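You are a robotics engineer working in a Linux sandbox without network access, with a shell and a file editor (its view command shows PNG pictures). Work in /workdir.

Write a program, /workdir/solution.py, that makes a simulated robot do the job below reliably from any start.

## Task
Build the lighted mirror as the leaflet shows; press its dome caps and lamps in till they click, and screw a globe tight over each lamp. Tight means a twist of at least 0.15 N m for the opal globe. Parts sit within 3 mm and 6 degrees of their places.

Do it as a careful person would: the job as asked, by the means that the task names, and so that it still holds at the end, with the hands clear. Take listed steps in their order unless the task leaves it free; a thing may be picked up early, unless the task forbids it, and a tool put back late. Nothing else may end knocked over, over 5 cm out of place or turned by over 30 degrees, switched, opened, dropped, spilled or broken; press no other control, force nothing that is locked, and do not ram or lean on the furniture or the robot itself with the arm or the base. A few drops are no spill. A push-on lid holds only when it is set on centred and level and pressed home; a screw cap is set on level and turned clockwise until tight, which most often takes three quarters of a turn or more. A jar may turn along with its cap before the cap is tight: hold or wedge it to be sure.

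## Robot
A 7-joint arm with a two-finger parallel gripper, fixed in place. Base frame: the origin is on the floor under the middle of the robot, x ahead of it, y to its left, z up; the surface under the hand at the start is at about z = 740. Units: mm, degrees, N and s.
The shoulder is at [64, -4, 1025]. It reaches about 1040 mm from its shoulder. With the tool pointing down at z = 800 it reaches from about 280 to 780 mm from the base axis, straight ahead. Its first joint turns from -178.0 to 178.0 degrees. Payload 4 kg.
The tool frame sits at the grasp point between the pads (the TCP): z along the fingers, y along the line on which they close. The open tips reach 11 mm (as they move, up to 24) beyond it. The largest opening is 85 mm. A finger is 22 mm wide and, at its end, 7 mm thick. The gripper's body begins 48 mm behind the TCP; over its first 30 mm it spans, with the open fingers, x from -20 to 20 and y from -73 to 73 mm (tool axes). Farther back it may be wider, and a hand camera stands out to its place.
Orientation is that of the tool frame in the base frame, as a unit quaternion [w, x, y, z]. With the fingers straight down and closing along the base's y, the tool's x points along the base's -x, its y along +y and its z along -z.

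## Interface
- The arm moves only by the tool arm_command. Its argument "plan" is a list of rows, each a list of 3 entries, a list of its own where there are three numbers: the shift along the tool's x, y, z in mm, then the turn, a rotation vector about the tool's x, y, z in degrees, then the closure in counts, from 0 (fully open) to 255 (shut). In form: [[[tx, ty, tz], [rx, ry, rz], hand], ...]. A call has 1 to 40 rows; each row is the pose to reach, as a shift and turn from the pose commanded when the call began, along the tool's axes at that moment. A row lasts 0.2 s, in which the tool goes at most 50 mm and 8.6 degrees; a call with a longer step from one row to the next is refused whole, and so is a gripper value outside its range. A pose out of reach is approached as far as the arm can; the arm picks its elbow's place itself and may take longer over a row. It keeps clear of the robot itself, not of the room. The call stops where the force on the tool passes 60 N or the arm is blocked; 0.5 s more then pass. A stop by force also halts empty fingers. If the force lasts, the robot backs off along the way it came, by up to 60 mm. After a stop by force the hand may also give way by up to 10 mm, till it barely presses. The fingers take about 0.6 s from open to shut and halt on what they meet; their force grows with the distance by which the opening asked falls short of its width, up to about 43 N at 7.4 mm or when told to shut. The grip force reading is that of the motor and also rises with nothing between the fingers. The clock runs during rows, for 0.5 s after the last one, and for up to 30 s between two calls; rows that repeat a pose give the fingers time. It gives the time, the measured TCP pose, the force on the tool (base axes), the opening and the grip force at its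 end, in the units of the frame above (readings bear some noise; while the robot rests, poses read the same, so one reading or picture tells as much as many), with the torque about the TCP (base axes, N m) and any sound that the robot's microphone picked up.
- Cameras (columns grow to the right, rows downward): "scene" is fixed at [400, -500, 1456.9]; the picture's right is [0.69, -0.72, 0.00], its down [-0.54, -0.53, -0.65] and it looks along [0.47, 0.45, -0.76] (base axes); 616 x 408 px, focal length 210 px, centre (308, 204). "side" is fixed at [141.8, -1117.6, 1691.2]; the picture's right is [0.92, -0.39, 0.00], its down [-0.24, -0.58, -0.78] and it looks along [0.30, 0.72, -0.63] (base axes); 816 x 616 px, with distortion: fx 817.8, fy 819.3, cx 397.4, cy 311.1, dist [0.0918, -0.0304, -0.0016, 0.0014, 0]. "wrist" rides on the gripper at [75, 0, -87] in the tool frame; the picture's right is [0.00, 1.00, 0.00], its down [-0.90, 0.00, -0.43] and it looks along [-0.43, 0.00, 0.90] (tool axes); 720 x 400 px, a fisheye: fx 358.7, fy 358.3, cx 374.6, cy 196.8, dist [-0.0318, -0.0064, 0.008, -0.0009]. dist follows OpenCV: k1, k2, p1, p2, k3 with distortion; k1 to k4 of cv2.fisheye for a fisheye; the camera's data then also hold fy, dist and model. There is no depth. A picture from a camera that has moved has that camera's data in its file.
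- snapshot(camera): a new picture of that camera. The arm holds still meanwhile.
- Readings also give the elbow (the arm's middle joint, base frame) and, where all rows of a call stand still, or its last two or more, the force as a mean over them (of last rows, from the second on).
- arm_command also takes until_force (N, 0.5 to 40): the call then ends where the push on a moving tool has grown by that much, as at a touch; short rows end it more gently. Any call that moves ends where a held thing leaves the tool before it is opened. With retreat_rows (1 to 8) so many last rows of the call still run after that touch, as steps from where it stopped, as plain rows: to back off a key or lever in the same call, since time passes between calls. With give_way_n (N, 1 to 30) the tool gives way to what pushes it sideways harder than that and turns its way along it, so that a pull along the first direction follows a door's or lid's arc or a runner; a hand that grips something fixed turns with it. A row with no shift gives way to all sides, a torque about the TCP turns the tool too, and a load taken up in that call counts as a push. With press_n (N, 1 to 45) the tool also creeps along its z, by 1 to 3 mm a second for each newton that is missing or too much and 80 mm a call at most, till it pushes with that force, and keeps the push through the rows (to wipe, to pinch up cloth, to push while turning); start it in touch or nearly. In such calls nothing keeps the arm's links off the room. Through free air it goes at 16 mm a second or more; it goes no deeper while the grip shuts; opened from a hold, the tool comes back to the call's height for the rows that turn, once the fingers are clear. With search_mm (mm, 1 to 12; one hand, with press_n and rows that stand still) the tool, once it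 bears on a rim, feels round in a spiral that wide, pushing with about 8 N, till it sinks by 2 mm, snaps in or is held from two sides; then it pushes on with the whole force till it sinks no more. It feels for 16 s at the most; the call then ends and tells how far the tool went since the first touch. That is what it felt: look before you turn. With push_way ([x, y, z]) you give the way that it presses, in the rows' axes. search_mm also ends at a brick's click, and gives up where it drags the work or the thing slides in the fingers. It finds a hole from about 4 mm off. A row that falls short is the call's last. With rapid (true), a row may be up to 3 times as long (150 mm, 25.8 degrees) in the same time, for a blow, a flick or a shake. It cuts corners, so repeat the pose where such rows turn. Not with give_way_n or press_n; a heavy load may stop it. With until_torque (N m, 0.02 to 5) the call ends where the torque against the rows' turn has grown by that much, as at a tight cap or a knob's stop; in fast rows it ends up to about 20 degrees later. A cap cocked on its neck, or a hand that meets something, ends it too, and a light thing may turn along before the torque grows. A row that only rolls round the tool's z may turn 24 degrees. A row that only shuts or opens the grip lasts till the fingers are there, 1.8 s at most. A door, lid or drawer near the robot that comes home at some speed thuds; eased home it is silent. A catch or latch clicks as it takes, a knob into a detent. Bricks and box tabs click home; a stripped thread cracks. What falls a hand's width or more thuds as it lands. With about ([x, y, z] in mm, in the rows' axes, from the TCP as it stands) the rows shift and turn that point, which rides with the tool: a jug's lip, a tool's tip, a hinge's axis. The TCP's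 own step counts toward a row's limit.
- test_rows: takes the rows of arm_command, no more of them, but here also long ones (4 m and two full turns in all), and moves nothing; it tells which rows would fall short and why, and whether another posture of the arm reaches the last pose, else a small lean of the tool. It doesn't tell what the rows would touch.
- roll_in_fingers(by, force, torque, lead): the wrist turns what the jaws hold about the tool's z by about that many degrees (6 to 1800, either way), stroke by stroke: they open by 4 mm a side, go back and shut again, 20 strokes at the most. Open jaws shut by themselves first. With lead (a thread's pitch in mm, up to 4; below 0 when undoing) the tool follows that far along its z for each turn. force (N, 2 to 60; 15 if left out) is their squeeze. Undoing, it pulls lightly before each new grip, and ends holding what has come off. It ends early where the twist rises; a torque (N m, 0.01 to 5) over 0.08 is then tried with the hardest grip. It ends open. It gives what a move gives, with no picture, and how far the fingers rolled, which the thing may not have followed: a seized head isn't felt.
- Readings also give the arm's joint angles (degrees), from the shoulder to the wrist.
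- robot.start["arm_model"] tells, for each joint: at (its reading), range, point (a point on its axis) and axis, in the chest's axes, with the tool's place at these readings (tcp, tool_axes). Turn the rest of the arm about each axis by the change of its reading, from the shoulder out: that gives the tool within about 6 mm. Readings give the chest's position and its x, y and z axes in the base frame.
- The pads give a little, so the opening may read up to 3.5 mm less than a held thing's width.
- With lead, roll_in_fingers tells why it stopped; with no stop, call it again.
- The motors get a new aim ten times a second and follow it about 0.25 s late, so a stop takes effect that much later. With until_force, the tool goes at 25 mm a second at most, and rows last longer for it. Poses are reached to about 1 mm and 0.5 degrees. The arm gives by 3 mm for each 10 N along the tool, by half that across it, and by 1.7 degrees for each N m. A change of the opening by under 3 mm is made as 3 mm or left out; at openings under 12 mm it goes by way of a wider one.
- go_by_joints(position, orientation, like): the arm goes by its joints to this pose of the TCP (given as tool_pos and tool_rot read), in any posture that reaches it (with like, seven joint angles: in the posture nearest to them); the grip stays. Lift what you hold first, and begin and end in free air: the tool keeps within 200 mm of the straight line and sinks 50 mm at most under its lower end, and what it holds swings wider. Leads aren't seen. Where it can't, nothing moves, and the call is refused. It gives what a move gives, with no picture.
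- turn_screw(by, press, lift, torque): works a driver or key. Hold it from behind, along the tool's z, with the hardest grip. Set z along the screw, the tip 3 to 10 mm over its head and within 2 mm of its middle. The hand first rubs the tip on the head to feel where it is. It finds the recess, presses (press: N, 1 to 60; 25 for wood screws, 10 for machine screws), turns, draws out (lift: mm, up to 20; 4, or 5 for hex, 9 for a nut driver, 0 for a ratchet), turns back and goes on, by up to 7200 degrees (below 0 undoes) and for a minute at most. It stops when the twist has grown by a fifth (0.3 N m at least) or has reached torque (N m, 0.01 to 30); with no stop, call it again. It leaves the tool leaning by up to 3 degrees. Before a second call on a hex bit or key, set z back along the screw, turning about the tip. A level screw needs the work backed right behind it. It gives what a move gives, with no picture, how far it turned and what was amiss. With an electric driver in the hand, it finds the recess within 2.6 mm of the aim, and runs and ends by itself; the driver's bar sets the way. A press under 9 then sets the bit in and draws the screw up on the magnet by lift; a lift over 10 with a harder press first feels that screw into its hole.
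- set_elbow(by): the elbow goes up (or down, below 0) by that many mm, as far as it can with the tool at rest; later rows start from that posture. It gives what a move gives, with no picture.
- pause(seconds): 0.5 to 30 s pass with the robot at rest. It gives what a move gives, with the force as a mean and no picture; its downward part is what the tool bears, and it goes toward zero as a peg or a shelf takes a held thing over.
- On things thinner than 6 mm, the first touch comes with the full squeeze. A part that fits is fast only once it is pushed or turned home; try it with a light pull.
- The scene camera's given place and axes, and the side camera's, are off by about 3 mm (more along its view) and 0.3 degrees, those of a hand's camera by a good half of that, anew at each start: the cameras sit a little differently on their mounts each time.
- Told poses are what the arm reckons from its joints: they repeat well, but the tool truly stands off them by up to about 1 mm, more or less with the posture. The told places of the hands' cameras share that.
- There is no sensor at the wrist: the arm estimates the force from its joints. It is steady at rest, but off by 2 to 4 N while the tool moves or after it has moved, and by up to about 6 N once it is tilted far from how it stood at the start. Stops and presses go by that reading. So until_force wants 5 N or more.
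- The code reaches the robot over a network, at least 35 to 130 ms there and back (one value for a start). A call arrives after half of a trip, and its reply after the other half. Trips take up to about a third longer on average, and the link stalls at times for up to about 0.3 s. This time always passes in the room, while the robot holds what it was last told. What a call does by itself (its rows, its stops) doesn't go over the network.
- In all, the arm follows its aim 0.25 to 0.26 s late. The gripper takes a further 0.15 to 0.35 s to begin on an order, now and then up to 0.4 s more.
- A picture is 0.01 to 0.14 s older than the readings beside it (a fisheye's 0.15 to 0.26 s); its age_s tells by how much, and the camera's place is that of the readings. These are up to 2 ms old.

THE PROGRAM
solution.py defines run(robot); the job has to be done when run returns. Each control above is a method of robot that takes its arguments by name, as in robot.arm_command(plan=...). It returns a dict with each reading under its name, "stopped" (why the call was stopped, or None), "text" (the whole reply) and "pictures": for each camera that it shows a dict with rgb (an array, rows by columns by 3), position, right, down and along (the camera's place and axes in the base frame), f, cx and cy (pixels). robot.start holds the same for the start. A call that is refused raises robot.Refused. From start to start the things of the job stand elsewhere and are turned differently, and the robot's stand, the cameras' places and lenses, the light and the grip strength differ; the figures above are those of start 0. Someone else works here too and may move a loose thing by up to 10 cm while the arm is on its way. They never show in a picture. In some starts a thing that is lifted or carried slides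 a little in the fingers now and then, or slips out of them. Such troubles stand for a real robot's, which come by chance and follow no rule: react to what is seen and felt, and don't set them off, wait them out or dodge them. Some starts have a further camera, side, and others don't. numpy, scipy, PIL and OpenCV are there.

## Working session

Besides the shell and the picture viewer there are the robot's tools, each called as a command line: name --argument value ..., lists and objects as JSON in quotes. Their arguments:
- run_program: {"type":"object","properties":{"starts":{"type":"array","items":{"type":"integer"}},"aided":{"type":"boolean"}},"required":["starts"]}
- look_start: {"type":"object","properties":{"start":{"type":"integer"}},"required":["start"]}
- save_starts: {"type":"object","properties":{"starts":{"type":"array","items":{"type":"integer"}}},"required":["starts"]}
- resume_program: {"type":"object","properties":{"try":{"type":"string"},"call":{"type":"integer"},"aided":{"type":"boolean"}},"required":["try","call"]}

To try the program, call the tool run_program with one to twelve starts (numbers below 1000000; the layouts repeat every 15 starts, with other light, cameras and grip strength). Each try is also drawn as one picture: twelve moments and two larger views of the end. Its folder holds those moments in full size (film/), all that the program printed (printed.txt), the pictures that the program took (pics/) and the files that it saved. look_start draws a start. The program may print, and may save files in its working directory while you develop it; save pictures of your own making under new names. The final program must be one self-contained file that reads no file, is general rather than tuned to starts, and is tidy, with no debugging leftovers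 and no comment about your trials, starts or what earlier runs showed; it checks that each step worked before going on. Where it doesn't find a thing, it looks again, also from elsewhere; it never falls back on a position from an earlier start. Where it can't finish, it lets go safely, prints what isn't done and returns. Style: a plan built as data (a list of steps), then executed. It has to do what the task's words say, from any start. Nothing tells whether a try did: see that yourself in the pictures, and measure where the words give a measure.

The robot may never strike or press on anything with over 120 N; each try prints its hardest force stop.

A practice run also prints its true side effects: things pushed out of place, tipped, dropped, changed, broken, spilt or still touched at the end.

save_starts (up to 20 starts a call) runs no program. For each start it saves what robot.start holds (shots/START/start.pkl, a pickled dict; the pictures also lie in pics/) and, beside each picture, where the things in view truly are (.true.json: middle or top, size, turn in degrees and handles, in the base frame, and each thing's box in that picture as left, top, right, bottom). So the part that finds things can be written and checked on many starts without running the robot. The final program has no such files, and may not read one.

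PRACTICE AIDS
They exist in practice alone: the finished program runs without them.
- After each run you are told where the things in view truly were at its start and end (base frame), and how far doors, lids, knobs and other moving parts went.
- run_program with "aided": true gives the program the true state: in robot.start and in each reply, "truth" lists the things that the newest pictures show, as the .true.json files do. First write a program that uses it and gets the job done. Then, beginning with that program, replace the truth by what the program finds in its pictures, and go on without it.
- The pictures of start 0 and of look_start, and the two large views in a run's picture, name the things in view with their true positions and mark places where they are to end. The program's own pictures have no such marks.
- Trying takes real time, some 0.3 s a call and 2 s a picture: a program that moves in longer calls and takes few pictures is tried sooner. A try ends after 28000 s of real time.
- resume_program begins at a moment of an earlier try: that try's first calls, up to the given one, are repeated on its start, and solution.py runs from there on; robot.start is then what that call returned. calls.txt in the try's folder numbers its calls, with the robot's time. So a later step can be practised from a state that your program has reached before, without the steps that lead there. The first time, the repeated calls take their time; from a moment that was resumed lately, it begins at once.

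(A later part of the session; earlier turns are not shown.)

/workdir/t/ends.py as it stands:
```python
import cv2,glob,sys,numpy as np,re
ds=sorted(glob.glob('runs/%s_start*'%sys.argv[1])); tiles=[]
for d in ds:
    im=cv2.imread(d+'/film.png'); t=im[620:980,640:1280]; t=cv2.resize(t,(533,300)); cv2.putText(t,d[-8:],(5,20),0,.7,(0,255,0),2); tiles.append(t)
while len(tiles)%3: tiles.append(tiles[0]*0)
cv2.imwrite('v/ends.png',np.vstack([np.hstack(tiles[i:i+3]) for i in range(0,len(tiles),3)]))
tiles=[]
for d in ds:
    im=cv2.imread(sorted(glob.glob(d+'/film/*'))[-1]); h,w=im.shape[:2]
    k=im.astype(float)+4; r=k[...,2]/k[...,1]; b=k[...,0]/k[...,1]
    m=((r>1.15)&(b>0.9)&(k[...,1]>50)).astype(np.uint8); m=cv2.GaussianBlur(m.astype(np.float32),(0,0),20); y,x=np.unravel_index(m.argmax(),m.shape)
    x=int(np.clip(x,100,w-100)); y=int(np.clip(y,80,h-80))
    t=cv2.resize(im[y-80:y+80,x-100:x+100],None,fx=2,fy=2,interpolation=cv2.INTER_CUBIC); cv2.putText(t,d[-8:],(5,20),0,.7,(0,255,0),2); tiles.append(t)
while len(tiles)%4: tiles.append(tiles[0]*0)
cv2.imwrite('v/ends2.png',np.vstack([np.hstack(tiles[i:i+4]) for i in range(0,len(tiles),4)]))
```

run_program --starts '[405,406,408,410,411,412,413,414,415,417,418,419]'

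```text
start 405: the program ran to its end; ended at 1499 s after 773 calls; force stops 0; side effects: none; picture: runs/029_start405/film.png
truly, at the start (base frame, mm): mirror frame middle [619.0, -105.0, 757.0], turned -90.0 degrees; mirror pane middle [595.0, -370.0, 767.0], turned -90.0 degrees; dome cap middle [685.0, -544.0, 747.0], turned -87.0 degrees; dome cap middle [765.0, -417.0, 747.0], turned 152.0 degrees; dome cap middle [421.0, -502.0, 747.0], turned -66.0 degrees; dome cap middle [819.0, -344.0, 747.0], turned -104.0 degrees; capsule lamp middle [766.0, 192.0, 747.0], turned 166.0 degrees; capsule lamp middle [622.0, 338.0, 747.0], turned 171.0 degrees; capsule lamp middle [692.0, 328.0, 747.0], turned -45.0 degrees; capsule lamp middle [451.0, -27.0, 747.0], turned 151.0 degrees; capsule lamp middle [757.0, 244.0, 747.0], turned -69.0 degrees; capsule lamp middle [497.0, 313.0, 755.0], turned -33.0 degrees; opal globe middle [613.0, 271.0, 771.0], turned -90.0 degrees; opal globe middle [613.0, 197.0, 771.0], turned -90.0 degrees; opal globe middle [437.0, 80.0, 763.0], turned 170.0 degrees; opal globe middle [583.0, 118.0, 771.0], turned -147.0 degrees
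truly, at the end (base frame, mm): mirror frame middle [618.0, -104.0, 757.0], turned -90.0 degrees; mirror pane middle [618.0, -104.0, 773.0], turned -90.0 degrees; dome cap middle [538.0, -44.0, 773.0], turned 91.0 degrees; dome cap middle [698.0, -164.0, 773.0], turned 167.0 degrees; dome cap middle [698.0, -44.0, 773.0], turned 70.0 degrees; dome cap middle [538.0, -164.0, 773.0], turned -164.0 degrees; capsule lamp middle [700.0, 10.0, 782.0], turned -90.0 degrees; capsule lamp middle [618.0, 10.0, 782.0], turned 91.0 degrees; capsule lamp middle [536.0, -218.0, 782.0], turned 89.0 degrees; capsule lamp middle [700.0, -218.0, 782.0], turned 88.0 degrees; capsule lamp middle [618.0, -218.0, 782.0], turned 90.0 degrees; capsule lamp middle [536.0, 10.0, 782.0], turned 92.0 degrees; opal globe middle [618.0, 10.0, 789.0], turned 20.0 degrees; opal globe middle [700.0, -218.0, 789.0], turned -24.0 degrees; opal globe middle [536.0, -218.0, 789.0], turned -5.0 degrees; opal globe middle [618.0, -218.0, 789.0], turned -55.0 degrees
The mirror is built.

start 406: the program ran to its end; ended at 1589 s after 871 calls; force stops 0; side effects: none; picture: runs/029_start406/film.png
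truly, at the start (base frame, mm): mirror frame middle [596.0, -106.0, 757.0], turned -90.0 degrees; mirror pane middle [595.0, -370.0, 767.0], turned -90.0 degrees; dome cap middle [586.0, -556.0, 747.0], turned -80.0 degrees; dome cap middle [473.0, -544.0, 747.0], turned -86.0 degrees; dome cap middle [387.0, -255.0, 747.0], turned 41.0 degrees; dome cap middle [802.0, -364.0, 747.0], turned -17.0 degrees; capsule lamp middle [680.0, 217.0, 755.0], turned -54.0 degrees; capsule lamp middle [736.0, 104.0, 747.0], turned -92.0 degrees; capsule lamp middle [492.0, 322.0, 747.0], turned -151.0 degrees; capsule lamp middle [471.0, 193.0, 747.0], turned 127.0 degrees; capsule lamp middle [622.0, 334.0, 747.0], turned -24.0 degrees; capsule lamp middle [476.0, 285.0, 751.0], turned -180.0 degrees; opal globe middle [605.0, 264.0, 771.0], turned -90.0 degrees; opal globe middle [605.0, 190.0, 771.0], turned -90.0 degrees; opal globe middle [693.0, 92.0, 771.0], turned 177.0 degrees; opal globe middle [697.0, 303.0, 771.0], turned -157.0 degrees
truly, at the end (base frame, mm): mirror frame middle [595.0, -105.0, 757.0], turned -90.0 degrees; mirror pane middle [595.0, -106.0, 773.0], turned -91.0 degrees; dome cap middle [515.0, -45.0, 773.0], turned 53.0 degrees; dome cap middle [675.0, -166.0, 773.0], turned -100.0 degrees; dome cap middle [675.0, -46.0, 773.0], turned 173.0 degrees; dome cap middle [515.0, -165.0, 773.0], turned 87.0 degrees; capsule lamp middle [596.0, 9.0, 782.0], turned 89.0 degrees; capsule lamp middle [514.0, 9.0, 782.0], turned 90.0 degrees; capsule lamp middle [512.0, -219.0, 782.0], turned 90.0 degrees; capsule lamp middle [594.0, -219.0, 782.0], turned 88.0 degrees; capsule lamp middle [676.0, -220.0, 782.0], turned 89.0 degrees; capsule lamp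 middle [678.0, 8.0, 782.0], turned -91.0 degrees; opal globe middle [594.0, -219.0, 789.0], turned 4.0 degrees; opal globe middle [676.0, -220.0, 789.0], turned -26.0 degrees; opal globe middle [678.0, 8.0, 789.0], turned -178.0 degrees; opal globe middle [596.0, 9.0, 789.0], turned -81.0 degrees
Trouble: the pane does not go onto the pins.
Trouble: the pane does not go onto the pins.
The mirror is built.

start 408: the program ran to its end; ended at 1588 s after 848 calls; force stops 0; side effects: none; picture: runs/029_start408/film.png
truly, at the start (base frame, mm): mirror frame middle [649.0, -152.0, 757.0], turned -85.0 degrees; mirror pane middle [662.0, -422.0, 767.0], turned -92.0 degrees; dome cap middle [747.0, -525.0, 755.0], turned -27.0 degrees; dome cap middle [452.0, -560.0, 747.0], turned 123.0 degrees; dome cap middle [428.0, -295.0, 747.0], turned 71.0 degrees; dome cap middle [548.0, -607.0, 747.0], turned 96.0 degrees; capsule lamp middle [729.0, 188.0, 755.0], turned -88.0 degrees; capsule lamp middle [474.0, 219.0, 747.0], turned -115.0 degrees; capsule lamp middle [548.0, 290.0, 747.0], turned -61.0 degrees; capsule lamp middle [500.0, 109.0, 747.0], turned -141.0 degrees; capsule lamp middle [547.0, 175.0, 755.0], turned -79.0 degrees; capsule lamp middle [510.0, 220.0, 747.0], turned 106.0 degrees; opal globe middle [655.0, 214.0, 771.0], turned -90.0 degrees; opal globe middle [655.0, 140.0, 771.0], turned -90.0 degrees; opal globe middle [387.0, 81.0, 763.0], turned 45.0 degrees; opal globe middle [375.0, -10.0, 763.0], turned -92.0 degrees
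truly, at the end (base frame, mm): mirror frame middle [645.0, -152.0, 757.0], turned -85.0 degrees; mirror pane middle [645.0, -151.0, 773.0], turned -85.0 degrees; dome cap middle [570.0, -218.0, 773.0], turned 146.0 degrees; dome cap middle [730.0, -205.0, 773.0], turned 174.0 degrees; dome cap middle [719.0, -85.0, 773.0], turned -164.0 degrees; dome cap middle [560.0, -99.0, 773.0], turned -167.0 degrees; capsule lamp middle [573.0, -272.0, 782.0], turned 95.0 degrees; capsule lamp middle [635.0, -38.0, 782.0], turned 94.0 degrees; capsule lamp middle [717.0, -31.0, 782.0], turned -84.0 degrees; capsule lamp middle [736.0, -259.0, 782.0], turned 93.0 degrees; capsule lamp middle [553.0, -45.0, 782.0], turned 95.0 degrees; capsule lamp middle [654.0, -266.0, 782.0], turned 95.0 degrees; opal globe middle [654.0, -266.0, 789.0], turned -6.0 degrees; opal globe middle [717.0, -31.0, 789.0], turned 116.0 degrees; opal globe middle [573.0, -272.0, 789.0], turned -143.0 degrees; opal globe middle [553.0, -45.0, 789.0], turned 145.0 degrees
Trouble: the capsule lamp did not click.
The mirror is built.

start 410: the program ran to its end; ended at 1466 s after 784 calls; force stops 0; side effects: none; picture: runs/029_start410/film.png
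truly, at the start (base frame, mm): mirror frame middle [433.0, -444.0, 757.0], turned -134.0 degrees; mirror pane middle [230.0, -612.0, 767.0], turned -135.0 degrees; dome cap middle [120.0, -495.0, 747.0], turned 119.0 degrees; dome cap middle [346.0, -757.0, 747.0], turned 107.0 degrees; dome cap middle [67.0, -675.0, 747.0], turned 2.0 degrees; dome cap middle [-19.0, -594.0, 747.0], turned 109.0 degrees; capsule lamp middle [490.0, -179.0, 751.0], turned 109.0 degrees; capsule lamp middle [780.0, -312.0, 747.0], turned 153.0 degrees; capsule lamp middle [655.0, -330.0, 755.0], turned -20.0 degrees; capsule lamp middle [523.0, -138.0, 747.0], turned 64.0 degrees; capsule lamp middle [484.0, -274.0, 747.0], turned -136.0 degrees; capsule lamp middle [594.0, -53.0, 747.0], turned 92.0 degrees; opal globe middle [685.0, -170.0, 771.0], turned -135.0 degrees; opal globe middle [633.0, -223.0, 771.0], turned -135.0 degrees; opal globe middle [596.0, -299.0, 771.0], turned -64.0 degrees; opal globe middle [866.0, -118.0, 761.0], turned -73.0 degrees
truly, at the end (base frame, mm): mirror frame middle [433.0, -442.0, 757.0], turned -134.0 degrees; mirror pane middle [434.0, -442.0, 773.0], turned -134.0 degrees; dome cap middle [533.0, -454.0, 773.0], turned -120.0 degrees; dome cap middle [334.0, -430.0, 773.0], turned 153.0 degrees; dome cap middle [417.0, -343.0, 773.0], turned 77.0 degrees; dome cap middle [450.0, -541.0, 773.0], turned 50.0 degrees; capsule lamp middle [355.0, -525.0, 782.0], turned 45.0 degrees; capsule lamp middle [512.0, -359.0, 782.0], turned -134.0 degrees; capsule lamp middle [571.0, -416.0, 782.0], turned -134.0 degrees; capsule lamp middle [295.0, -468.0, 782.0], turned 46.0 degrees; capsule lamp middle [452.0, -303.0, 782.0], turned 44.0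 degrees; capsule lamp middle [414.0, -581.0, 782.0], turned 47.0 degrees; opal globe middle [414.0, -581.0, 789.0], turned -83.0 degrees; opal globe middle [512.0, -359.0, 789.0], turned -55.0 degrees; opal globe middle [452.0, -303.0, 789.0], turned 18.0 degrees; opal globe middle [571.0, -416.0, 789.0], turned -32.0 degrees
Trouble: what the hand held has slipped out.
The mirror is built.

start 411: the program ran to its end; ended at 1326 s after 706 calls; force stops 0; side effects: none; picture: runs/029_start411/film.png
truly, at the start (base frame, mm): mirror frame middle [595.0, -60.0, 757.0], turned -92.0 degrees; mirror pane middle [595.0, -320.0, 767.0], turned -90.0 degrees; dome cap middle [438.0, -353.0, 747.0], turned 148.0 degrees; dome cap middle [612.0, -423.0, 755.0], turned -104.0 degrees; dome cap middle [547.0, -490.0, 747.0], turned 116.0 degrees; dome cap middle [711.0, -494.0, 747.0], turned 74.0 degrees; capsule lamp middle [442.0, 284.0, 747.0], turned -5.0 degrees; capsule lamp middle [538.0, 115.0, 751.0], turned -90.0 degrees; capsule lamp middle [537.0, 389.0, 747.0], turned 7.0 degrees; capsule lamp middle [463.0, 155.0, 747.0], turned -50.0 degrees; capsule lamp middle [692.0, 373.0, 747.0], turned -133.0 degrees; capsule lamp middle [501.0, 302.0, 755.0], turned 5.0 degrees; opal globe middle [605.0, 314.0, 771.0], turned -90.0 degrees; opal globe middle [605.0, 240.0, 771.0], turned -90.0 degrees; opal globe middle [375.0, 79.0, 763.0], turned 59.0 degrees; opal globe middle [595.0, 432.0, 763.0], turned 101.0 degrees
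truly, at the end (base frame, mm): mirror frame middle [595.0, -59.0, 757.0], turned -91.0 degrees; mirror pane middle [594.0, -59.0, 773.0], turned -91.0 degrees; dome cap middle [676.0, -1.0, 773.0], turned 147.0 degrees; dome cap middle [673.0, -121.0, 773.0], turned -17.0 degrees; dome cap middle [516.0, 3.0, 773.0], turned -109.0 degrees; dome cap middle [513.0, -117.0, 773.0], turned 163.0 degrees; capsule lamp middle [592.0, -173.0, 782.0], turned -92.0 degrees; capsule lamp middle [597.0, 55.0, 782.0], turned 88.0 degrees; capsule lamp middle [674.0, -175.0, 782.0], turned 87.0 degrees; capsule lamp middle [679.0, 53.0, 782.0], turned -92.0 degrees; capsule lamp middle [510.0, -171.0, 782.0], turned 90.0 degrees; capsule lamp middle [515.0, 57.0, 782.0], turned -92.0 degrees; opal globe middle [679.0, 53.0, 789.0], turned -11.0 degrees; opal globe middle [674.0, -175.0, 789.0], turned -28.0 degrees; opal globe middle [510.0, -171.0, 789.0], turned -87.0 degrees; opal globe middle [597.0, 55.0, 789.0], turned -136.0 degrees
The mirror is built.

start 412: the program ran to its end; ended at 1499 s after 799 calls; force stops 0; side effects: none; picture: runs/029_start412/film.png
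truly, at the start (base frame, mm): mirror frame middle [569.0, -103.0, 757.0], turned -90.0 degrees; mirror pane middle [609.0, -372.0, 767.0], turned -89.0 degrees; dome cap middle [467.0, -372.0, 747.0], turned 13.0 degrees; dome cap middle [613.0, -475.0, 755.0], turned 128.0 degrees; dome cap middle [443.0, -564.0, 747.0], turned -26.0 degrees; dome cap middle [738.0, -450.0, 747.0], turned 159.0 degrees; capsule lamp middle [691.0, 221.0, 755.0], turned 180.0 degrees; capsule lamp middle [443.0, 183.0, 747.0], turned -129.0 degrees; capsule lamp middle [755.0, 233.0, 747.0], turned -97.0 degrees; capsule lamp middle [501.0, 341.0, 747.0], turned 46.0 degrees; capsule lamp middle [756.0, 165.0, 747.0], turned 151.0 degrees; capsule lamp middle [653.0, 209.0, 755.0], turned 22.0 degrees; opal globe middle [605.0, 264.0, 771.0], turned -90.0 degrees; opal globe middle [605.0, 190.0, 771.0], turned -90.0 degrees; opal globe middle [347.0, 156.0, 763.0], turned 77.0 degrees; opal globe middle [699.0, 296.0, 771.0], turned -173.0 degrees
truly, at the end (base frame, mm): mirror frame middle [567.0, -103.0, 757.0], turned -90.0 degrees; mirror pane middle [568.0, -104.0, 773.0], turned -90.0 degrees; dome cap middle [487.0, -163.0, 773.0], turned 3.0 degrees; dome cap middle [647.0, -164.0, 773.0], turned -144.0 degrees; dome cap middle [647.0, -44.0, 773.0], turned 66.0 degrees; dome cap middle [487.0, -43.0, 773.0], turned 98.0 degrees; capsule lamp middle [566.0, -217.0, 782.0], turned 90.0 degrees; capsule lamp middle [649.0, 10.0, 782.0], turned 90.0 degrees; capsule lamp middle [648.0, -218.0, 782.0], turned 92.0 degrees; capsule lamp middle [485.0, 11.0, 782.0], turned -91.0 degrees; capsule lamp middle [567.0, 11.0, 782.0], turned 90.0 degrees; capsule lamp middle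 [484.0, -217.0, 782.0], turned 89.0 degrees; opal globe middle [649.0, 10.0, 789.0], turned -9.0 degrees; opal globe middle [566.0, -217.0, 789.0], turned 5.0 degrees; opal globe middle [567.0, 11.0, 789.0], turned -112.0 degrees; opal globe middle [484.0, -217.0, 789.0], turned 132.0 degrees
The mirror is built.

start 413: the program ran to its end; ended at 1382 s after 746 calls; force stops 0; side effects: none; picture: runs/029_start413/film.png
truly, at the start (base frame, mm): mirror frame middle [600.0, 45.0, 757.0], turned -90.0 degrees; mirror pane middle [596.0, -225.0, 767.0], turned -90.0 degrees; dome cap middle [403.0, -234.0, 747.0], turned 171.0 degrees; dome cap middle [421.0, -118.0, 747.0], turned 40.0 degrees; dome cap middle [502.0, -352.0, 755.0], turned 108.0 degrees; dome cap middle [394.0, -395.0, 747.0], turned -156.0 degrees; capsule lamp middle [473.0, 240.0, 747.0], turned 69.0 degrees; capsule lamp middle [615.0, 524.0, 747.0], turned -179.0 degrees; capsule lamp middle [676.0, 236.0, 755.0], turned 118.0 degrees; capsule lamp middle [466.0, 287.0, 747.0], turned 134.0 degrees; capsule lamp middle [488.0, 386.0, 755.0], turned -47.0 degrees; capsule lamp middle [433.0, 452.0, 747.0], turned 69.0 degrees; opal globe middle [605.0, 414.0, 771.0], turned -90.0 degrees; opal globe middle [605.0, 340.0, 771.0], turned -90.0 degrees; opal globe middle [708.0, 329.0, 771.0], turned -7.0 degrees; opal globe middle [774.0, 409.0, 763.0], turned -136.0 degrees
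truly, at the end (base frame, mm): mirror frame middle [600.0, 45.0, 757.0], turned -90.0 degrees; mirror pane middle [599.0, 45.0, 773.0], turned -90.0 degrees; dome cap middle [520.0, 105.0, 773.0], turned -99.0 degrees; dome cap middle [520.0, -15.0, 773.0], turned 130.0 degrees; dome cap middle [680.0, -15.0, 773.0], turned 49.0 degrees; dome cap middle [680.0, 105.0, 773.0], turned -156.0 degrees; capsule lamp middle [518.0, 159.0, 782.0], turned 89.0 degrees; capsule lamp middle [600.0, -69.0, 782.0], turned -91.0 degrees; capsule lamp middle [682.0, 159.0, 782.0], turned -89.0 degrees; capsule lamp middle [600.0, 159.0, 782.0], turned 89.0 degrees; capsule lamp middle [518.0, -69.0, 782.0], turned 91.0 degrees; capsule lamp middle [682.0, -69.0, 782.0], turned 91.0 degrees; opal globe middle [600.0, -69.0, 789.0], turned 19.0 degrees; opal globe middle [682.0, 159.0, 789.0], turned -11.0 degrees; opal globe middle [518.0, -69.0, 789.0], turned 99.0 degrees; opal globe middle [518.0, 159.0, 789.0], turned -72.0 degrees
The mirror is built.

start 414: the program ran to its end; ended at 1364 s after 752 calls; force stops 0; side effects: none; picture: runs/029_start414/film.png
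truly, at the start (base frame, mm): mirror frame middle [600.0, 45.0, 757.0], turned -90.0 degrees; mirror pane middle [607.0, -250.0, 767.0], turned -90.0 degrees; dome cap middle [423.0, -92.0, 747.0], turned 117.0 degrees; dome cap middle [470.0, -420.0, 747.0], turned -106.0 degrees; dome cap middle [412.0, -356.0, 747.0], turned 97.0 degrees; dome cap middle [391.0, -137.0, 747.0], turned 170.0 degrees; capsule lamp middle [588.0, 291.0, 755.0], turned 104.0 degrees; capsule lamp middle [547.0, 366.0, 755.0], turned -89.0 degrees; capsule lamp middle [507.0, 230.0, 755.0], turned 73.0 degrees; capsule lamp middle [455.0, 71.0, 747.0], turned -100.0 degrees; capsule lamp middle [461.0, 393.0, 747.0], turned 95.0 degrees; capsule lamp middle [777.0, 374.0, 747.0], turned -85.0 degrees; opal globe middle [605.0, 414.0, 771.0], turned -90.0 degrees; opal globe middle [605.0, 340.0, 771.0], turned -90.0 degrees; opal globe middle [332.0, 408.0, 763.0], turned 55.0 degrees; opal globe middle [719.0, 513.0, 763.0], turned 111.0 degrees
truly, at the end (base frame, mm): mirror frame middle [599.0, 45.0, 757.0], turned -90.0 degrees; mirror pane middle [600.0, 45.0, 773.0], turned -90.0 degrees; dome cap middle [519.0, 105.0, 773.0], turned -152.0 degrees; dome cap middle [679.0, 106.0, 773.0], turned -15.0 degrees; dome cap middle [679.0, -14.0, 773.0], turned 99.0 degrees; dome cap middle [519.0, -15.0, 773.0], turned -99.0 degrees; capsule lamp middle [680.0, 160.0, 782.0], turned -90.0 degrees; capsule lamp middle [682.0, -68.0, 782.0], turned 91.0 degrees; capsule lamp middle [598.0, 159.0, 782.0], turned -89.0 degrees; capsule lamp middle [518.0, -69.0, 782.0], turned 87.0 degrees; capsule lamp middle [600.0, -69.0, 782.0], turned 90.0 degrees; capsule lamp middle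 [516.0, 159.0, 782.0], turned -89.0 degrees; opal globe middle [518.0, -69.0, 789.0], turned 19.0 degrees; opal globe middle [600.0, -69.0, 789.0], turned -11.0 degrees; opal globe middle [682.0, -68.0, 789.0], turned 165.0 degrees; opal globe middle [516.0, 159.0, 789.0], turned -173.0 degrees
The mirror is built.

start 415: the program ran to its end; ended at 1841 s after 1039 calls; force stops 0; side effects: none; picture: runs/029_start415/film.png
truly, at the start (base frame, mm): mirror frame middle [600.0, -5.0, 757.0], turned -90.0 degrees; mirror pane middle [595.0, -270.0, 767.0], turned -90.0 degrees; dome cap middle [806.0, -308.0, 747.0], turned -100.0 degrees; dome cap middle [450.0, -472.0, 747.0], turned 51.0 degrees; dome cap middle [426.0, -143.0, 747.0], turned -32.0 degrees; dome cap middle [458.0, -423.0, 747.0], turned -159.0 degrees; capsule lamp middle [553.0, 279.0, 755.0], turned -22.0 degrees; capsule lamp middle [588.0, 267.0, 755.0], turned -93.0 degrees; capsule lamp middle [445.0, 395.0, 747.0], turned 45.0 degrees; capsule lamp middle [457.0, 368.0, 747.0], turned -22.0 degrees; capsule lamp middle [458.0, 58.0, 747.0], turned 83.0 degrees; capsule lamp middle [463.0, 289.0, 747.0], turned 97.0 degrees; opal globe middle [605.0, 364.0, 771.0], turned -90.0 degrees; opal globe middle [605.0, 290.0, 771.0], turned -90.0 degrees; opal globe middle [870.0, 221.0, 763.0], turned 142.0 degrees; opal globe middle [837.0, 362.0, 763.0], turned -116.0 degrees
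truly, at the end (base frame, mm): mirror frame middle [599.0, -6.0, 757.0], turned -90.0 degrees; mirror pane middle [600.0, -5.0, 773.0], turned -90.0 degrees; dome cap middle [519.0, -65.0, 773.0], turned -147.0 degrees; dome cap middle [679.0, -66.0, 773.0], turned -160.0 degrees; dome cap middle [520.0, 55.0, 773.0], turned 57.0 degrees; dome cap middle [680.0, 54.0, 773.0], turned -127.0 degrees; capsule lamp middle [600.0, 108.0, 782.0], turned 91.0 degrees; capsule lamp middle [516.0, -119.0, 782.0], turned -91.0 degrees; capsule lamp middle [680.0, -120.0, 782.0], turned 90.0 degrees; capsule lamp middle [598.0, -120.0, 782.0], turned 88.0 degrees; capsule lamp middle [682.0, 108.0, 782.0], turned -91.0 degrees; opal globe middle [680.0, -120.0, 789.0], turned 20.0 degrees; opal globe middle [682.0, 108.0, 789.0], turned 4.0 degrees; opal globe middle [518.0, 109.0, 789.0], turned -122.0 degrees; opal globe middle [516.0, -119.0, 789.0], turned 54.0 degrees; opal globe middle [600.0, 108.0, 789.0], turned -106.0 degrees
Trouble: the capsule lamp did not click.
Trouble: the hand has slid off the place.
Trouble: the capsule lamp did not click.
The mirror is built.

start 417: the program ran to its end; ended at 1573 s after 877 calls; force stops 0; side effects: none; picture: runs/029_start417/film.png
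truly, at the start (base frame, mm): mirror frame middle [600.0, 45.0, 757.0], turned -90.0 degrees; mirror pane middle [595.0, -220.0, 767.0], turned -90.0 degrees; dome cap middle [421.0, -210.0, 747.0], turned 144.0 degrees; dome cap middle [644.0, -420.0, 747.0], turned 21.0 degrees; dome cap middle [503.0, -448.0, 747.0], turned 33.0 degrees; dome cap middle [674.0, -381.0, 747.0], turned 42.0 degrees; capsule lamp middle [498.0, 299.0, 755.0], turned 60.0 degrees; capsule lamp middle [690.0, 430.0, 755.0], turned -63.0 degrees; capsule lamp middle [739.0, 328.0, 747.0], turned 69.0 degrees; capsule lamp middle [447.0, 305.0, 747.0], turned 92.0 degrees; capsule lamp middle [456.0, 410.0, 747.0], turned -134.0 degrees; capsule lamp middle [453.0, 122.0, 747.0], turned 126.0 degrees; opal globe middle [605.0, 414.0, 771.0], turned -90.0 degrees; opal globe middle [605.0, 340.0, 771.0], turned -90.0 degrees; opal globe middle [600.0, 240.0, 771.0], turned 52.0 degrees; opal globe middle [362.0, 190.0, 763.0], turned -163.0 degrees
truly, at the end (base frame, mm): mirror frame middle [599.0, 45.0, 757.0], turned -90.0 degrees; mirror pane middle [600.0, 45.0, 773.0], turned -90.0 degrees; dome cap middle [679.0, 105.0, 773.0], turned 161.0 degrees; dome cap middle [519.0, -15.0, 773.0], turned -159.0 degrees; dome cap middle [679.0, -15.0, 773.0], turned -12.0 degrees; dome cap middle [519.0, 105.0, 773.0], turned -138.0 degrees; capsule lamp middle [517.0, -69.0, 782.0], turned 90.0 degrees; capsule lamp middle [517.0, 159.0, 782.0], turned -91.0 degrees; capsule lamp middle [599.0, -69.0, 782.0], turned -91.0 degrees; capsule lamp middle [681.0, -69.0, 782.0], turned 90.0 degrees; capsule lamp middle [681.0, 159.0, 782.0], turned -90.0 degrees; capsule lamp middle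 [599.0, 159.0, 782.0], turned 90.0 degrees; opal globe middle [517.0, -69.0, 789.0], turned -130.0 degrees; opal globe middle [599.0, -69.0, 789.0], turned -27.0 degrees; opal globe middle [681.0, 159.0, 789.0], turned 131.0 degrees; opal globe middle [599.0, 159.0, 789.0], turned -40.0 degrees
Trouble: the opal globe is not where it was.
Trouble: no room for the fingers round the opal globe.
The mirror is built.

start 418: the program ran to its end; ended at 1761 s after 949 calls; force stops 0; side effects: none; picture: runs/029_start418/film.png
truly, at the start (base frame, mm): mirror frame middle [564.0, -111.0, 757.0], turned -91.0 degrees; mirror pane middle [601.0, -381.0, 767.0], turned -90.0 degrees; dome cap middle [372.0, -413.0, 747.0], turned 22.0 degrees; dome cap middle [633.0, -501.0, 755.0], turned -6.0 degrees; dome cap middle [494.0, -485.0, 755.0], turned 56.0 degrees; dome cap middle [458.0, -411.0, 747.0], turned 0.0 degrees; capsule lamp middle [836.0, 169.0, 747.0], turned -24.0 degrees; capsule lamp middle [676.0, 288.0, 755.0], turned -137.0 degrees; capsule lamp middle [765.0, 293.0, 747.0], turned -153.0 degrees; capsule lamp middle [458.0, 175.0, 747.0], turned -95.0 degrees; capsule lamp middle [673.0, 46.0, 747.0], turned 98.0 degrees; capsule lamp middle [496.0, 173.0, 755.0], turned 16.0 degrees; opal globe middle [605.0, 264.0, 771.0], turned -90.0 degrees; opal globe middle [605.0, 190.0, 771.0], turned -90.0 degrees; opal globe middle [682.0, 141.0, 771.0], turned -81.0 degrees; opal globe middle [585.0, 355.0, 763.0], turned -78.0 degrees
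truly, at the end (base frame, mm): mirror frame middle [560.0, -110.0, 757.0], turned -92.0 degrees; mirror pane middle [561.0, -110.0, 773.0], turned -92.0 degrees; dome cap middle [638.0, -173.0, 773.0], turned -70.0 degrees; dome cap middle [478.0, -167.0, 773.0], turned 79.0 degrees; dome cap middle [483.0, -47.0, 773.0], turned 142.0 degrees; dome cap middle [643.0, -53.0, 773.0], turned 88.0 degrees; capsule lamp middle [474.0, -221.0, 782.0], turned 86.0 degrees; capsule lamp middle [647.0, 1.0, 782.0], turned -94.0 degrees; capsule lamp middle [638.0, -227.0, 782.0], turned -92.0 degrees; capsule lamp middle [556.0, -224.0, 782.0], turned 89.0 degrees; capsule lamp middle [483.0, 7.0, 782.0], turned -92.0 degrees; capsule lamp middle [565.0, 4.0, 782.0], turned -93.0 degrees; opal globe middle [638.0, -227.0, 789.0], turned -26.0 degrees; opal globe middle [556.0, -224.0, 789.0], turned 3.0 degrees; opal globe middle [474.0, -221.0, 789.0], turned 12.0 degrees; opal globe middle [565.0, 4.0, 789.0], turned 30.0 degrees
Trouble: the capsule lamp did not click.
Trouble: the hand has slid off the place.
The mirror is built.

start 419: the program ran to its end; ended at 1983 s after 1153 calls; force stops 0; side effects: none; picture: runs/029_start419/film.png
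truly, at the start (base frame, mm): mirror frame middle [597.0, -103.0, 757.0], turned -93.0 degrees; mirror pane middle [595.0, -370.0, 767.0], turned -90.0 degrees; dome cap middle [403.0, -548.0, 747.0], turned -164.0 degrees; dome cap middle [307.0, -416.0, 747.0], turned -89.0 degrees; dome cap middle [533.0, -507.0, 755.0], turned 15.0 degrees; dome cap middle [851.0, -434.0, 747.0], turned -13.0 degrees; capsule lamp middle [492.0, 323.0, 747.0], turned 100.0 degrees; capsule lamp middle [609.0, 367.0, 747.0], turned 47.0 degrees; capsule lamp middle [611.0, 318.0, 747.0], turned -163.0 degrees; capsule lamp middle [454.0, 335.0, 747.0], turned -166.0 degrees; capsule lamp middle [553.0, 345.0, 747.0], turned 119.0 degrees; capsule lamp middle [662.0, 244.0, 755.0], turned 33.0 degrees; opal globe middle [605.0, 264.0, 771.0], turned -90.0 degrees; opal globe middle [605.0, 190.0, 771.0], turned -90.0 degrees; opal globe middle [838.0, 98.0, 761.0], turned 26.0 degrees; opal globe middle [849.0, 165.0, 763.0], turned -30.0 degrees
truly, at the end (base frame, mm): mirror frame middle [597.0, -103.0, 757.0], turned -93.0 degrees; mirror pane middle [597.0, -103.0, 773.0], turned -93.0 degrees; dome cap middle [674.0, -166.0, 773.0], turned -1.0 degrees; dome cap middle [680.0, -47.0, 773.0], turned -92.0 degrees; dome cap middle [520.0, -39.0, 773.0], turned -19.0 degrees; dome cap middle [514.0, -159.0, 773.0], turned 135.0 degrees; capsule lamp middle [510.0, -213.0, 782.0], turned -91.0 degrees; capsule lamp middle [684.0, 7.0, 782.0], turned 87.0 degrees; capsule lamp middle [520.0, 15.0, 782.0], turned -93.0 degrees; capsule lamp middle [591.0, -217.0, 782.0], turned -94.0 degrees; capsule lamp middle [673.0, -221.0, 782.0], turned 87.0 degrees; capsule lamp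 middle [602.0, 11.0, 782.0], turned 87.0 degrees; opal globe middle [673.0, -221.0, 789.0], turned -36.0 degrees; opal globe middle [591.0, -217.0, 789.0], turned -30.0 degrees; opal globe middle [510.0, -213.0, 789.0], turned 164.0 degrees; opal globe middle [520.0, 15.0, 789.0], turned 0.0 degrees
Trouble: the dome cap did not click.
Trouble: could not get a good hold of a dome cap.
The mirror is built.
```

```bash
cd /workdir && cmp solution.py cand_028.py && cmp solution.py runs/029_start405/solution.py && cp cand_028.py final_029.py && timeout 200 python3 t/ends.py 029; cat runs/029_start*/printed.txt | sort | uniq -c
```

```text
     12 The mirror is built.
      1 Trouble: could not get a good hold of a dome cap.
      1 Trouble: no room for the fingers round the opal globe.
      4 Trouble: the capsule lamp did not click.
      1 Trouble: the dome cap did not click.
      2 Trouble: the hand has slid off the place.
      1 Trouble: the opal globe is not where it was.
      2 Trouble: the pane does not go onto the pins.
      1 Trouble: what the hand held has slipped out.
```

View /workdir/v/ends2.png

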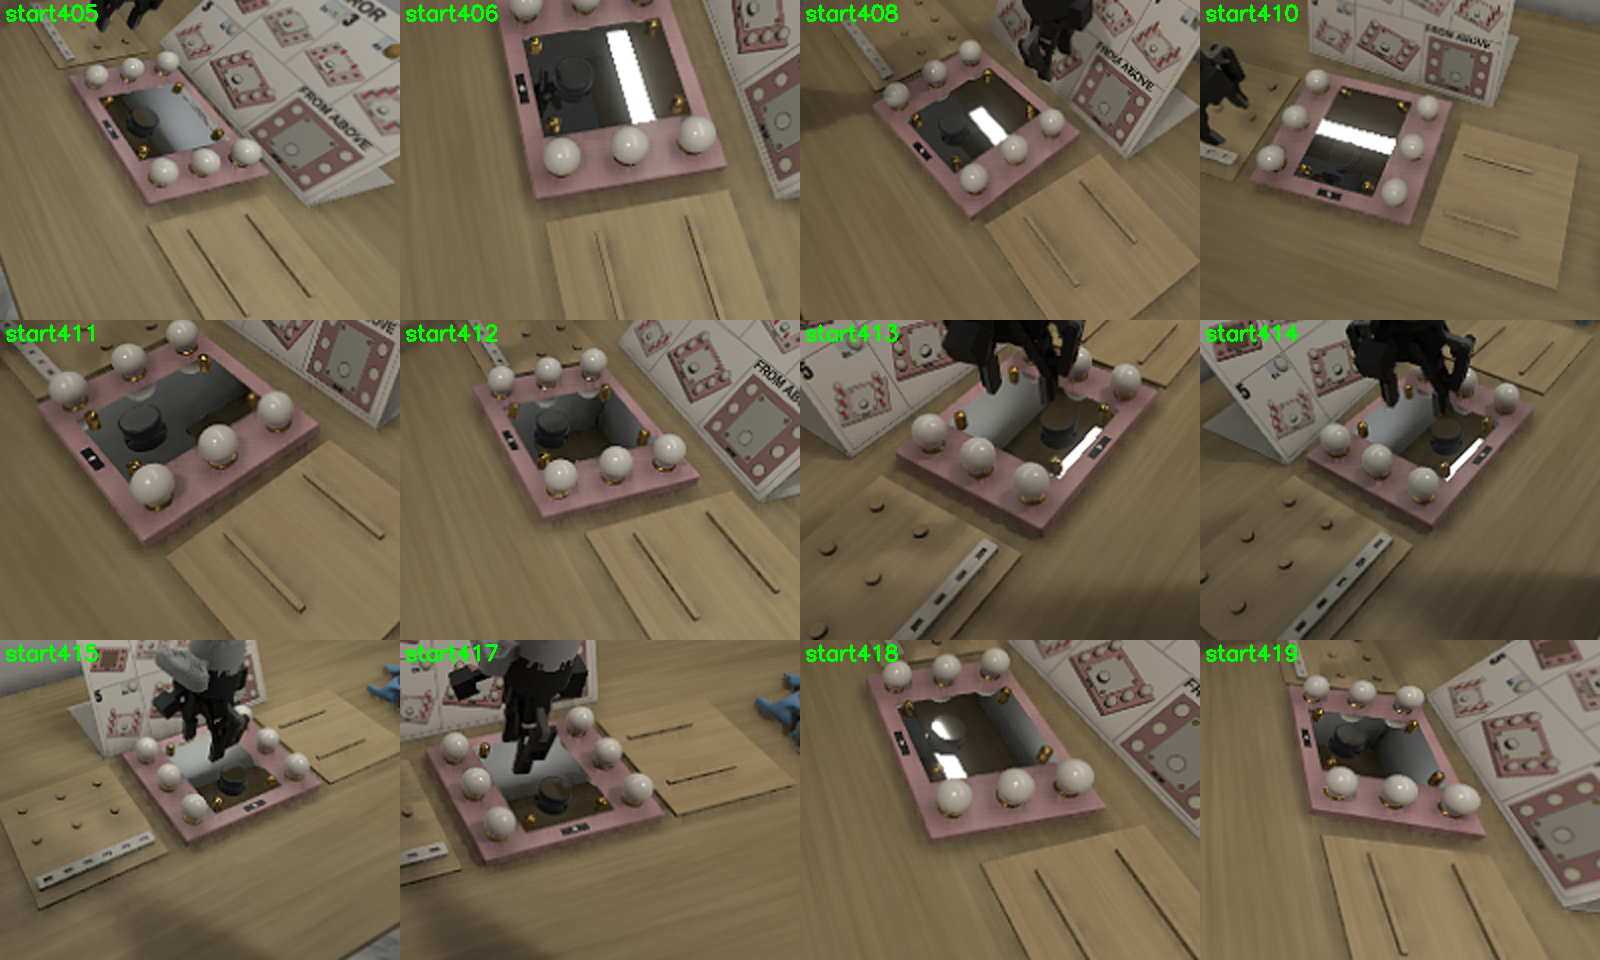

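```bash
cd /workdir && cmp solution.py final_029.py && echo same && wc solution.py && cat t/k9.py && ls runs | tail -15
```

```text
same
  2243  13205 110221 solution.py
import json,glob,cv2,numpy as np,sys,re
def pics(d):
    out=[]
    for f in glob.glob(d+'/pics/*_wrist.json'): out.append((int(re.search(r'(\d+)_wrist',f).group(1)),f))
    return sorted(out)
def proj(j,p):
    R=np.array([j['right'],j['down'],j['along']]); q=R@(np.array(p)-j['position'])
    if q[2]<=0: return None,q
    K=np.array([[j['f'],0,j['cx']],[0,j.get('fy',j['f']),j['cy']],[0,0,1.]])
    return cv2.fisheye.projectPoints(q.reshape(1,1,3),np.zeros(3),np.zeros(3),K,np.array(j['dist'][:4],float))[0].ravel(),q
def cropat(f,p,r=70,s=2):
    j=json.load(open(f)); c,q=proj(j,p)
    if c is None or not(40<c[0]<680 and 30<c[1]<300): return None
    im=np.pad(cv2.imread(f[:-4]+'png'),((r,r),(r,r),(0,0))); x,y=c.round().astype(int)
    return cv2.resize(im[y:y+2*r,x:x+2*r],None,fx=s,fy=s,interpolation=cv2.INTER_CUBIC),np.linalg.norm(q)
if __name__=='__main__':
    d=sys.argv[1]; p=list(map(float,sys.argv[2:5])); lo,hi,far=map(int,sys.argv[5:8]); T=[]
    for n,f in pics(d):
        c=cropat(f,p,55,1.8) if lo<=n<=hi else None
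        if c and c[1]<far: cv2.putText(c[0],str(n),(4,18),0,.6,(0,255,0),2); T.append(c[0])
    T=T[-16:]
    while len(T)%8: T.append(T[0]*0)
    cv2.imwrite('v/a.png',np.vstack([np.hstack(T[i:i+8]) for i in range(0,len(T),8)]))
027_start312
027_start313
027_start314
029_start405
029_start406
029_start408
029_start410
029_start411
029_start412
029_start413
029_start414
029_start415
029_start417
029_start418
029_start419
```

```bash
cd /workdir && python3 t/k9.py runs/029_start415 518 109 782 300 1100 300 && cp v/a.png v/a415.png; python3 t/k9.py runs/029_start413 682 -69 789 400 1100 330 && cp v/a.png v/a413.png; ls runs/029_start413; tail -30 runs/029_start413/printed.txt; echo; tail -30 runs/029_start415/printed.txt
```

```text
calls.txt
film
film.png
pics
printed.txt
solution.py
The mirror is built.

Trouble: the capsule lamp did not click.
Trouble: the hand has slid off the place.
Trouble: the capsule lamp did not click.
The mirror is built.
```

View /workdir/v/a415.png

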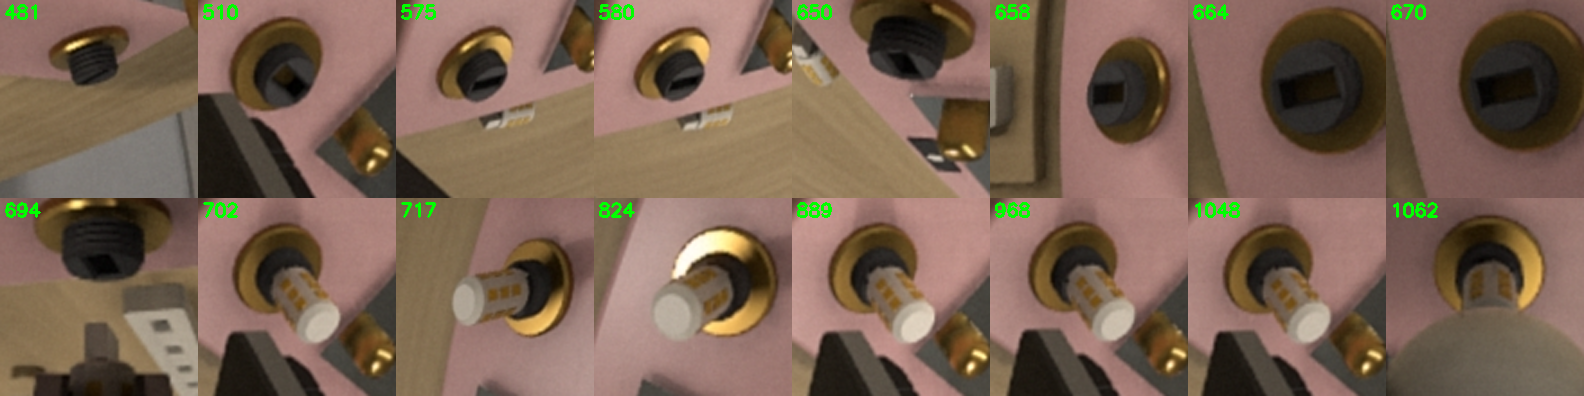

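View /workdir/v/a413.png

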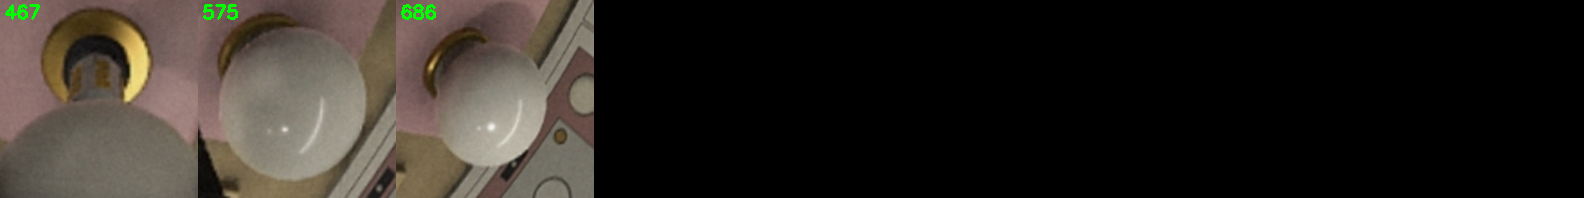

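```bash
cd /workdir && for d in runs/029_*; do cmp -s $d/solution.py solution.py && s=same || s=DIFF; echo "$d $s: $(tr '\n' '|' < $d/printed.txt)"; done; echo; grep -n -i -E "open\(|imwrite|imread|pickle|truth|np\.load|np\.save|debug|trial|start [0-9]|TODO" solution.py; echo "--"; python3 -m py_compile solution.py && echo compiles; sed -n 1,30p solution.py
```

```text
runs/029_start405 same: The mirror is built.|
runs/029_start406 same: Trouble: the pane does not go onto the pins.|Trouble: the pane does not go onto the pins.|The mirror is built.|
runs/029_start408 same: Trouble: the capsule lamp did not click.|The mirror is built.|
runs/029_start410 same: Trouble: what the hand held has slipped out.|The mirror is built.|
runs/029_start411 same: The mirror is built.|
runs/029_start412 same: The mirror is built.|
runs/029_start413 same: The mirror is built.|
runs/029_start414 same: The mirror is built.|
runs/029_start415 same: Trouble: the capsule lamp did not click.|Trouble: the hand has slid off the place.|Trouble: the capsule lamp did not click.|The mirror is built.|
runs/029_start417 same: Trouble: the opal globe is not where it was.|Trouble: no room for the fingers round the opal globe.|The mirror is built.|
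runs/029_start418 same: Trouble: the capsule lamp did not click.|Trouble: the hand has slid off the place.|The mirror is built.|
runs/029_start419 same: Trouble: the dome cap did not click.|Trouble: could not get a good hold of a dome cap.|The mirror is built.|

1428:    def open(self, width):
1434:        self.open(width - 11 if width > 20 else 0)
1973:        self.arm.open(width + gap)
2091:        arm.open(self.hold.width + 9)
2182:            arm.open(arm.width + 8)
--
compiles
"""Builds the lighted mirror: pane, dome caps, capsule lamps, opal globes.

Lengths are in mm, angles in degrees, and a pose is a 4 x 4 matrix in the base frame.
"""
import copy
import itertools
import math
from dataclasses import dataclass, replace
from functools import cached_property, lru_cache

import cv2
import numpy as np
from scipy import ndimage
from scipy.optimize import least_squares
from scipy.spatial.transform import Rotation


class Trouble(Exception):
    """A step did not work."""


# ---------------------------------------------------------------- sizes

UPPER_ARM, FOREARM, WRIST_TO_TCP = 420.8, 314.3, 309.5
FULL_SPAN = 735.0                       # from the shoulder to the wrist of the stretched arm
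PAD_HALF, PAD_LENGTH = 11.0, 37.5
LENS_RADIUS, PALM_ROW = 1.0, 0.47       # where the fisheye's picture ends, in focal lengths from its centre
PITCHES = np.arange(-45, 61, 7.5)       # at which the hand can work close to the table
LOW_PITCHES = np.arange(45, 76, 7.5)    # at which it can reach in under something
```

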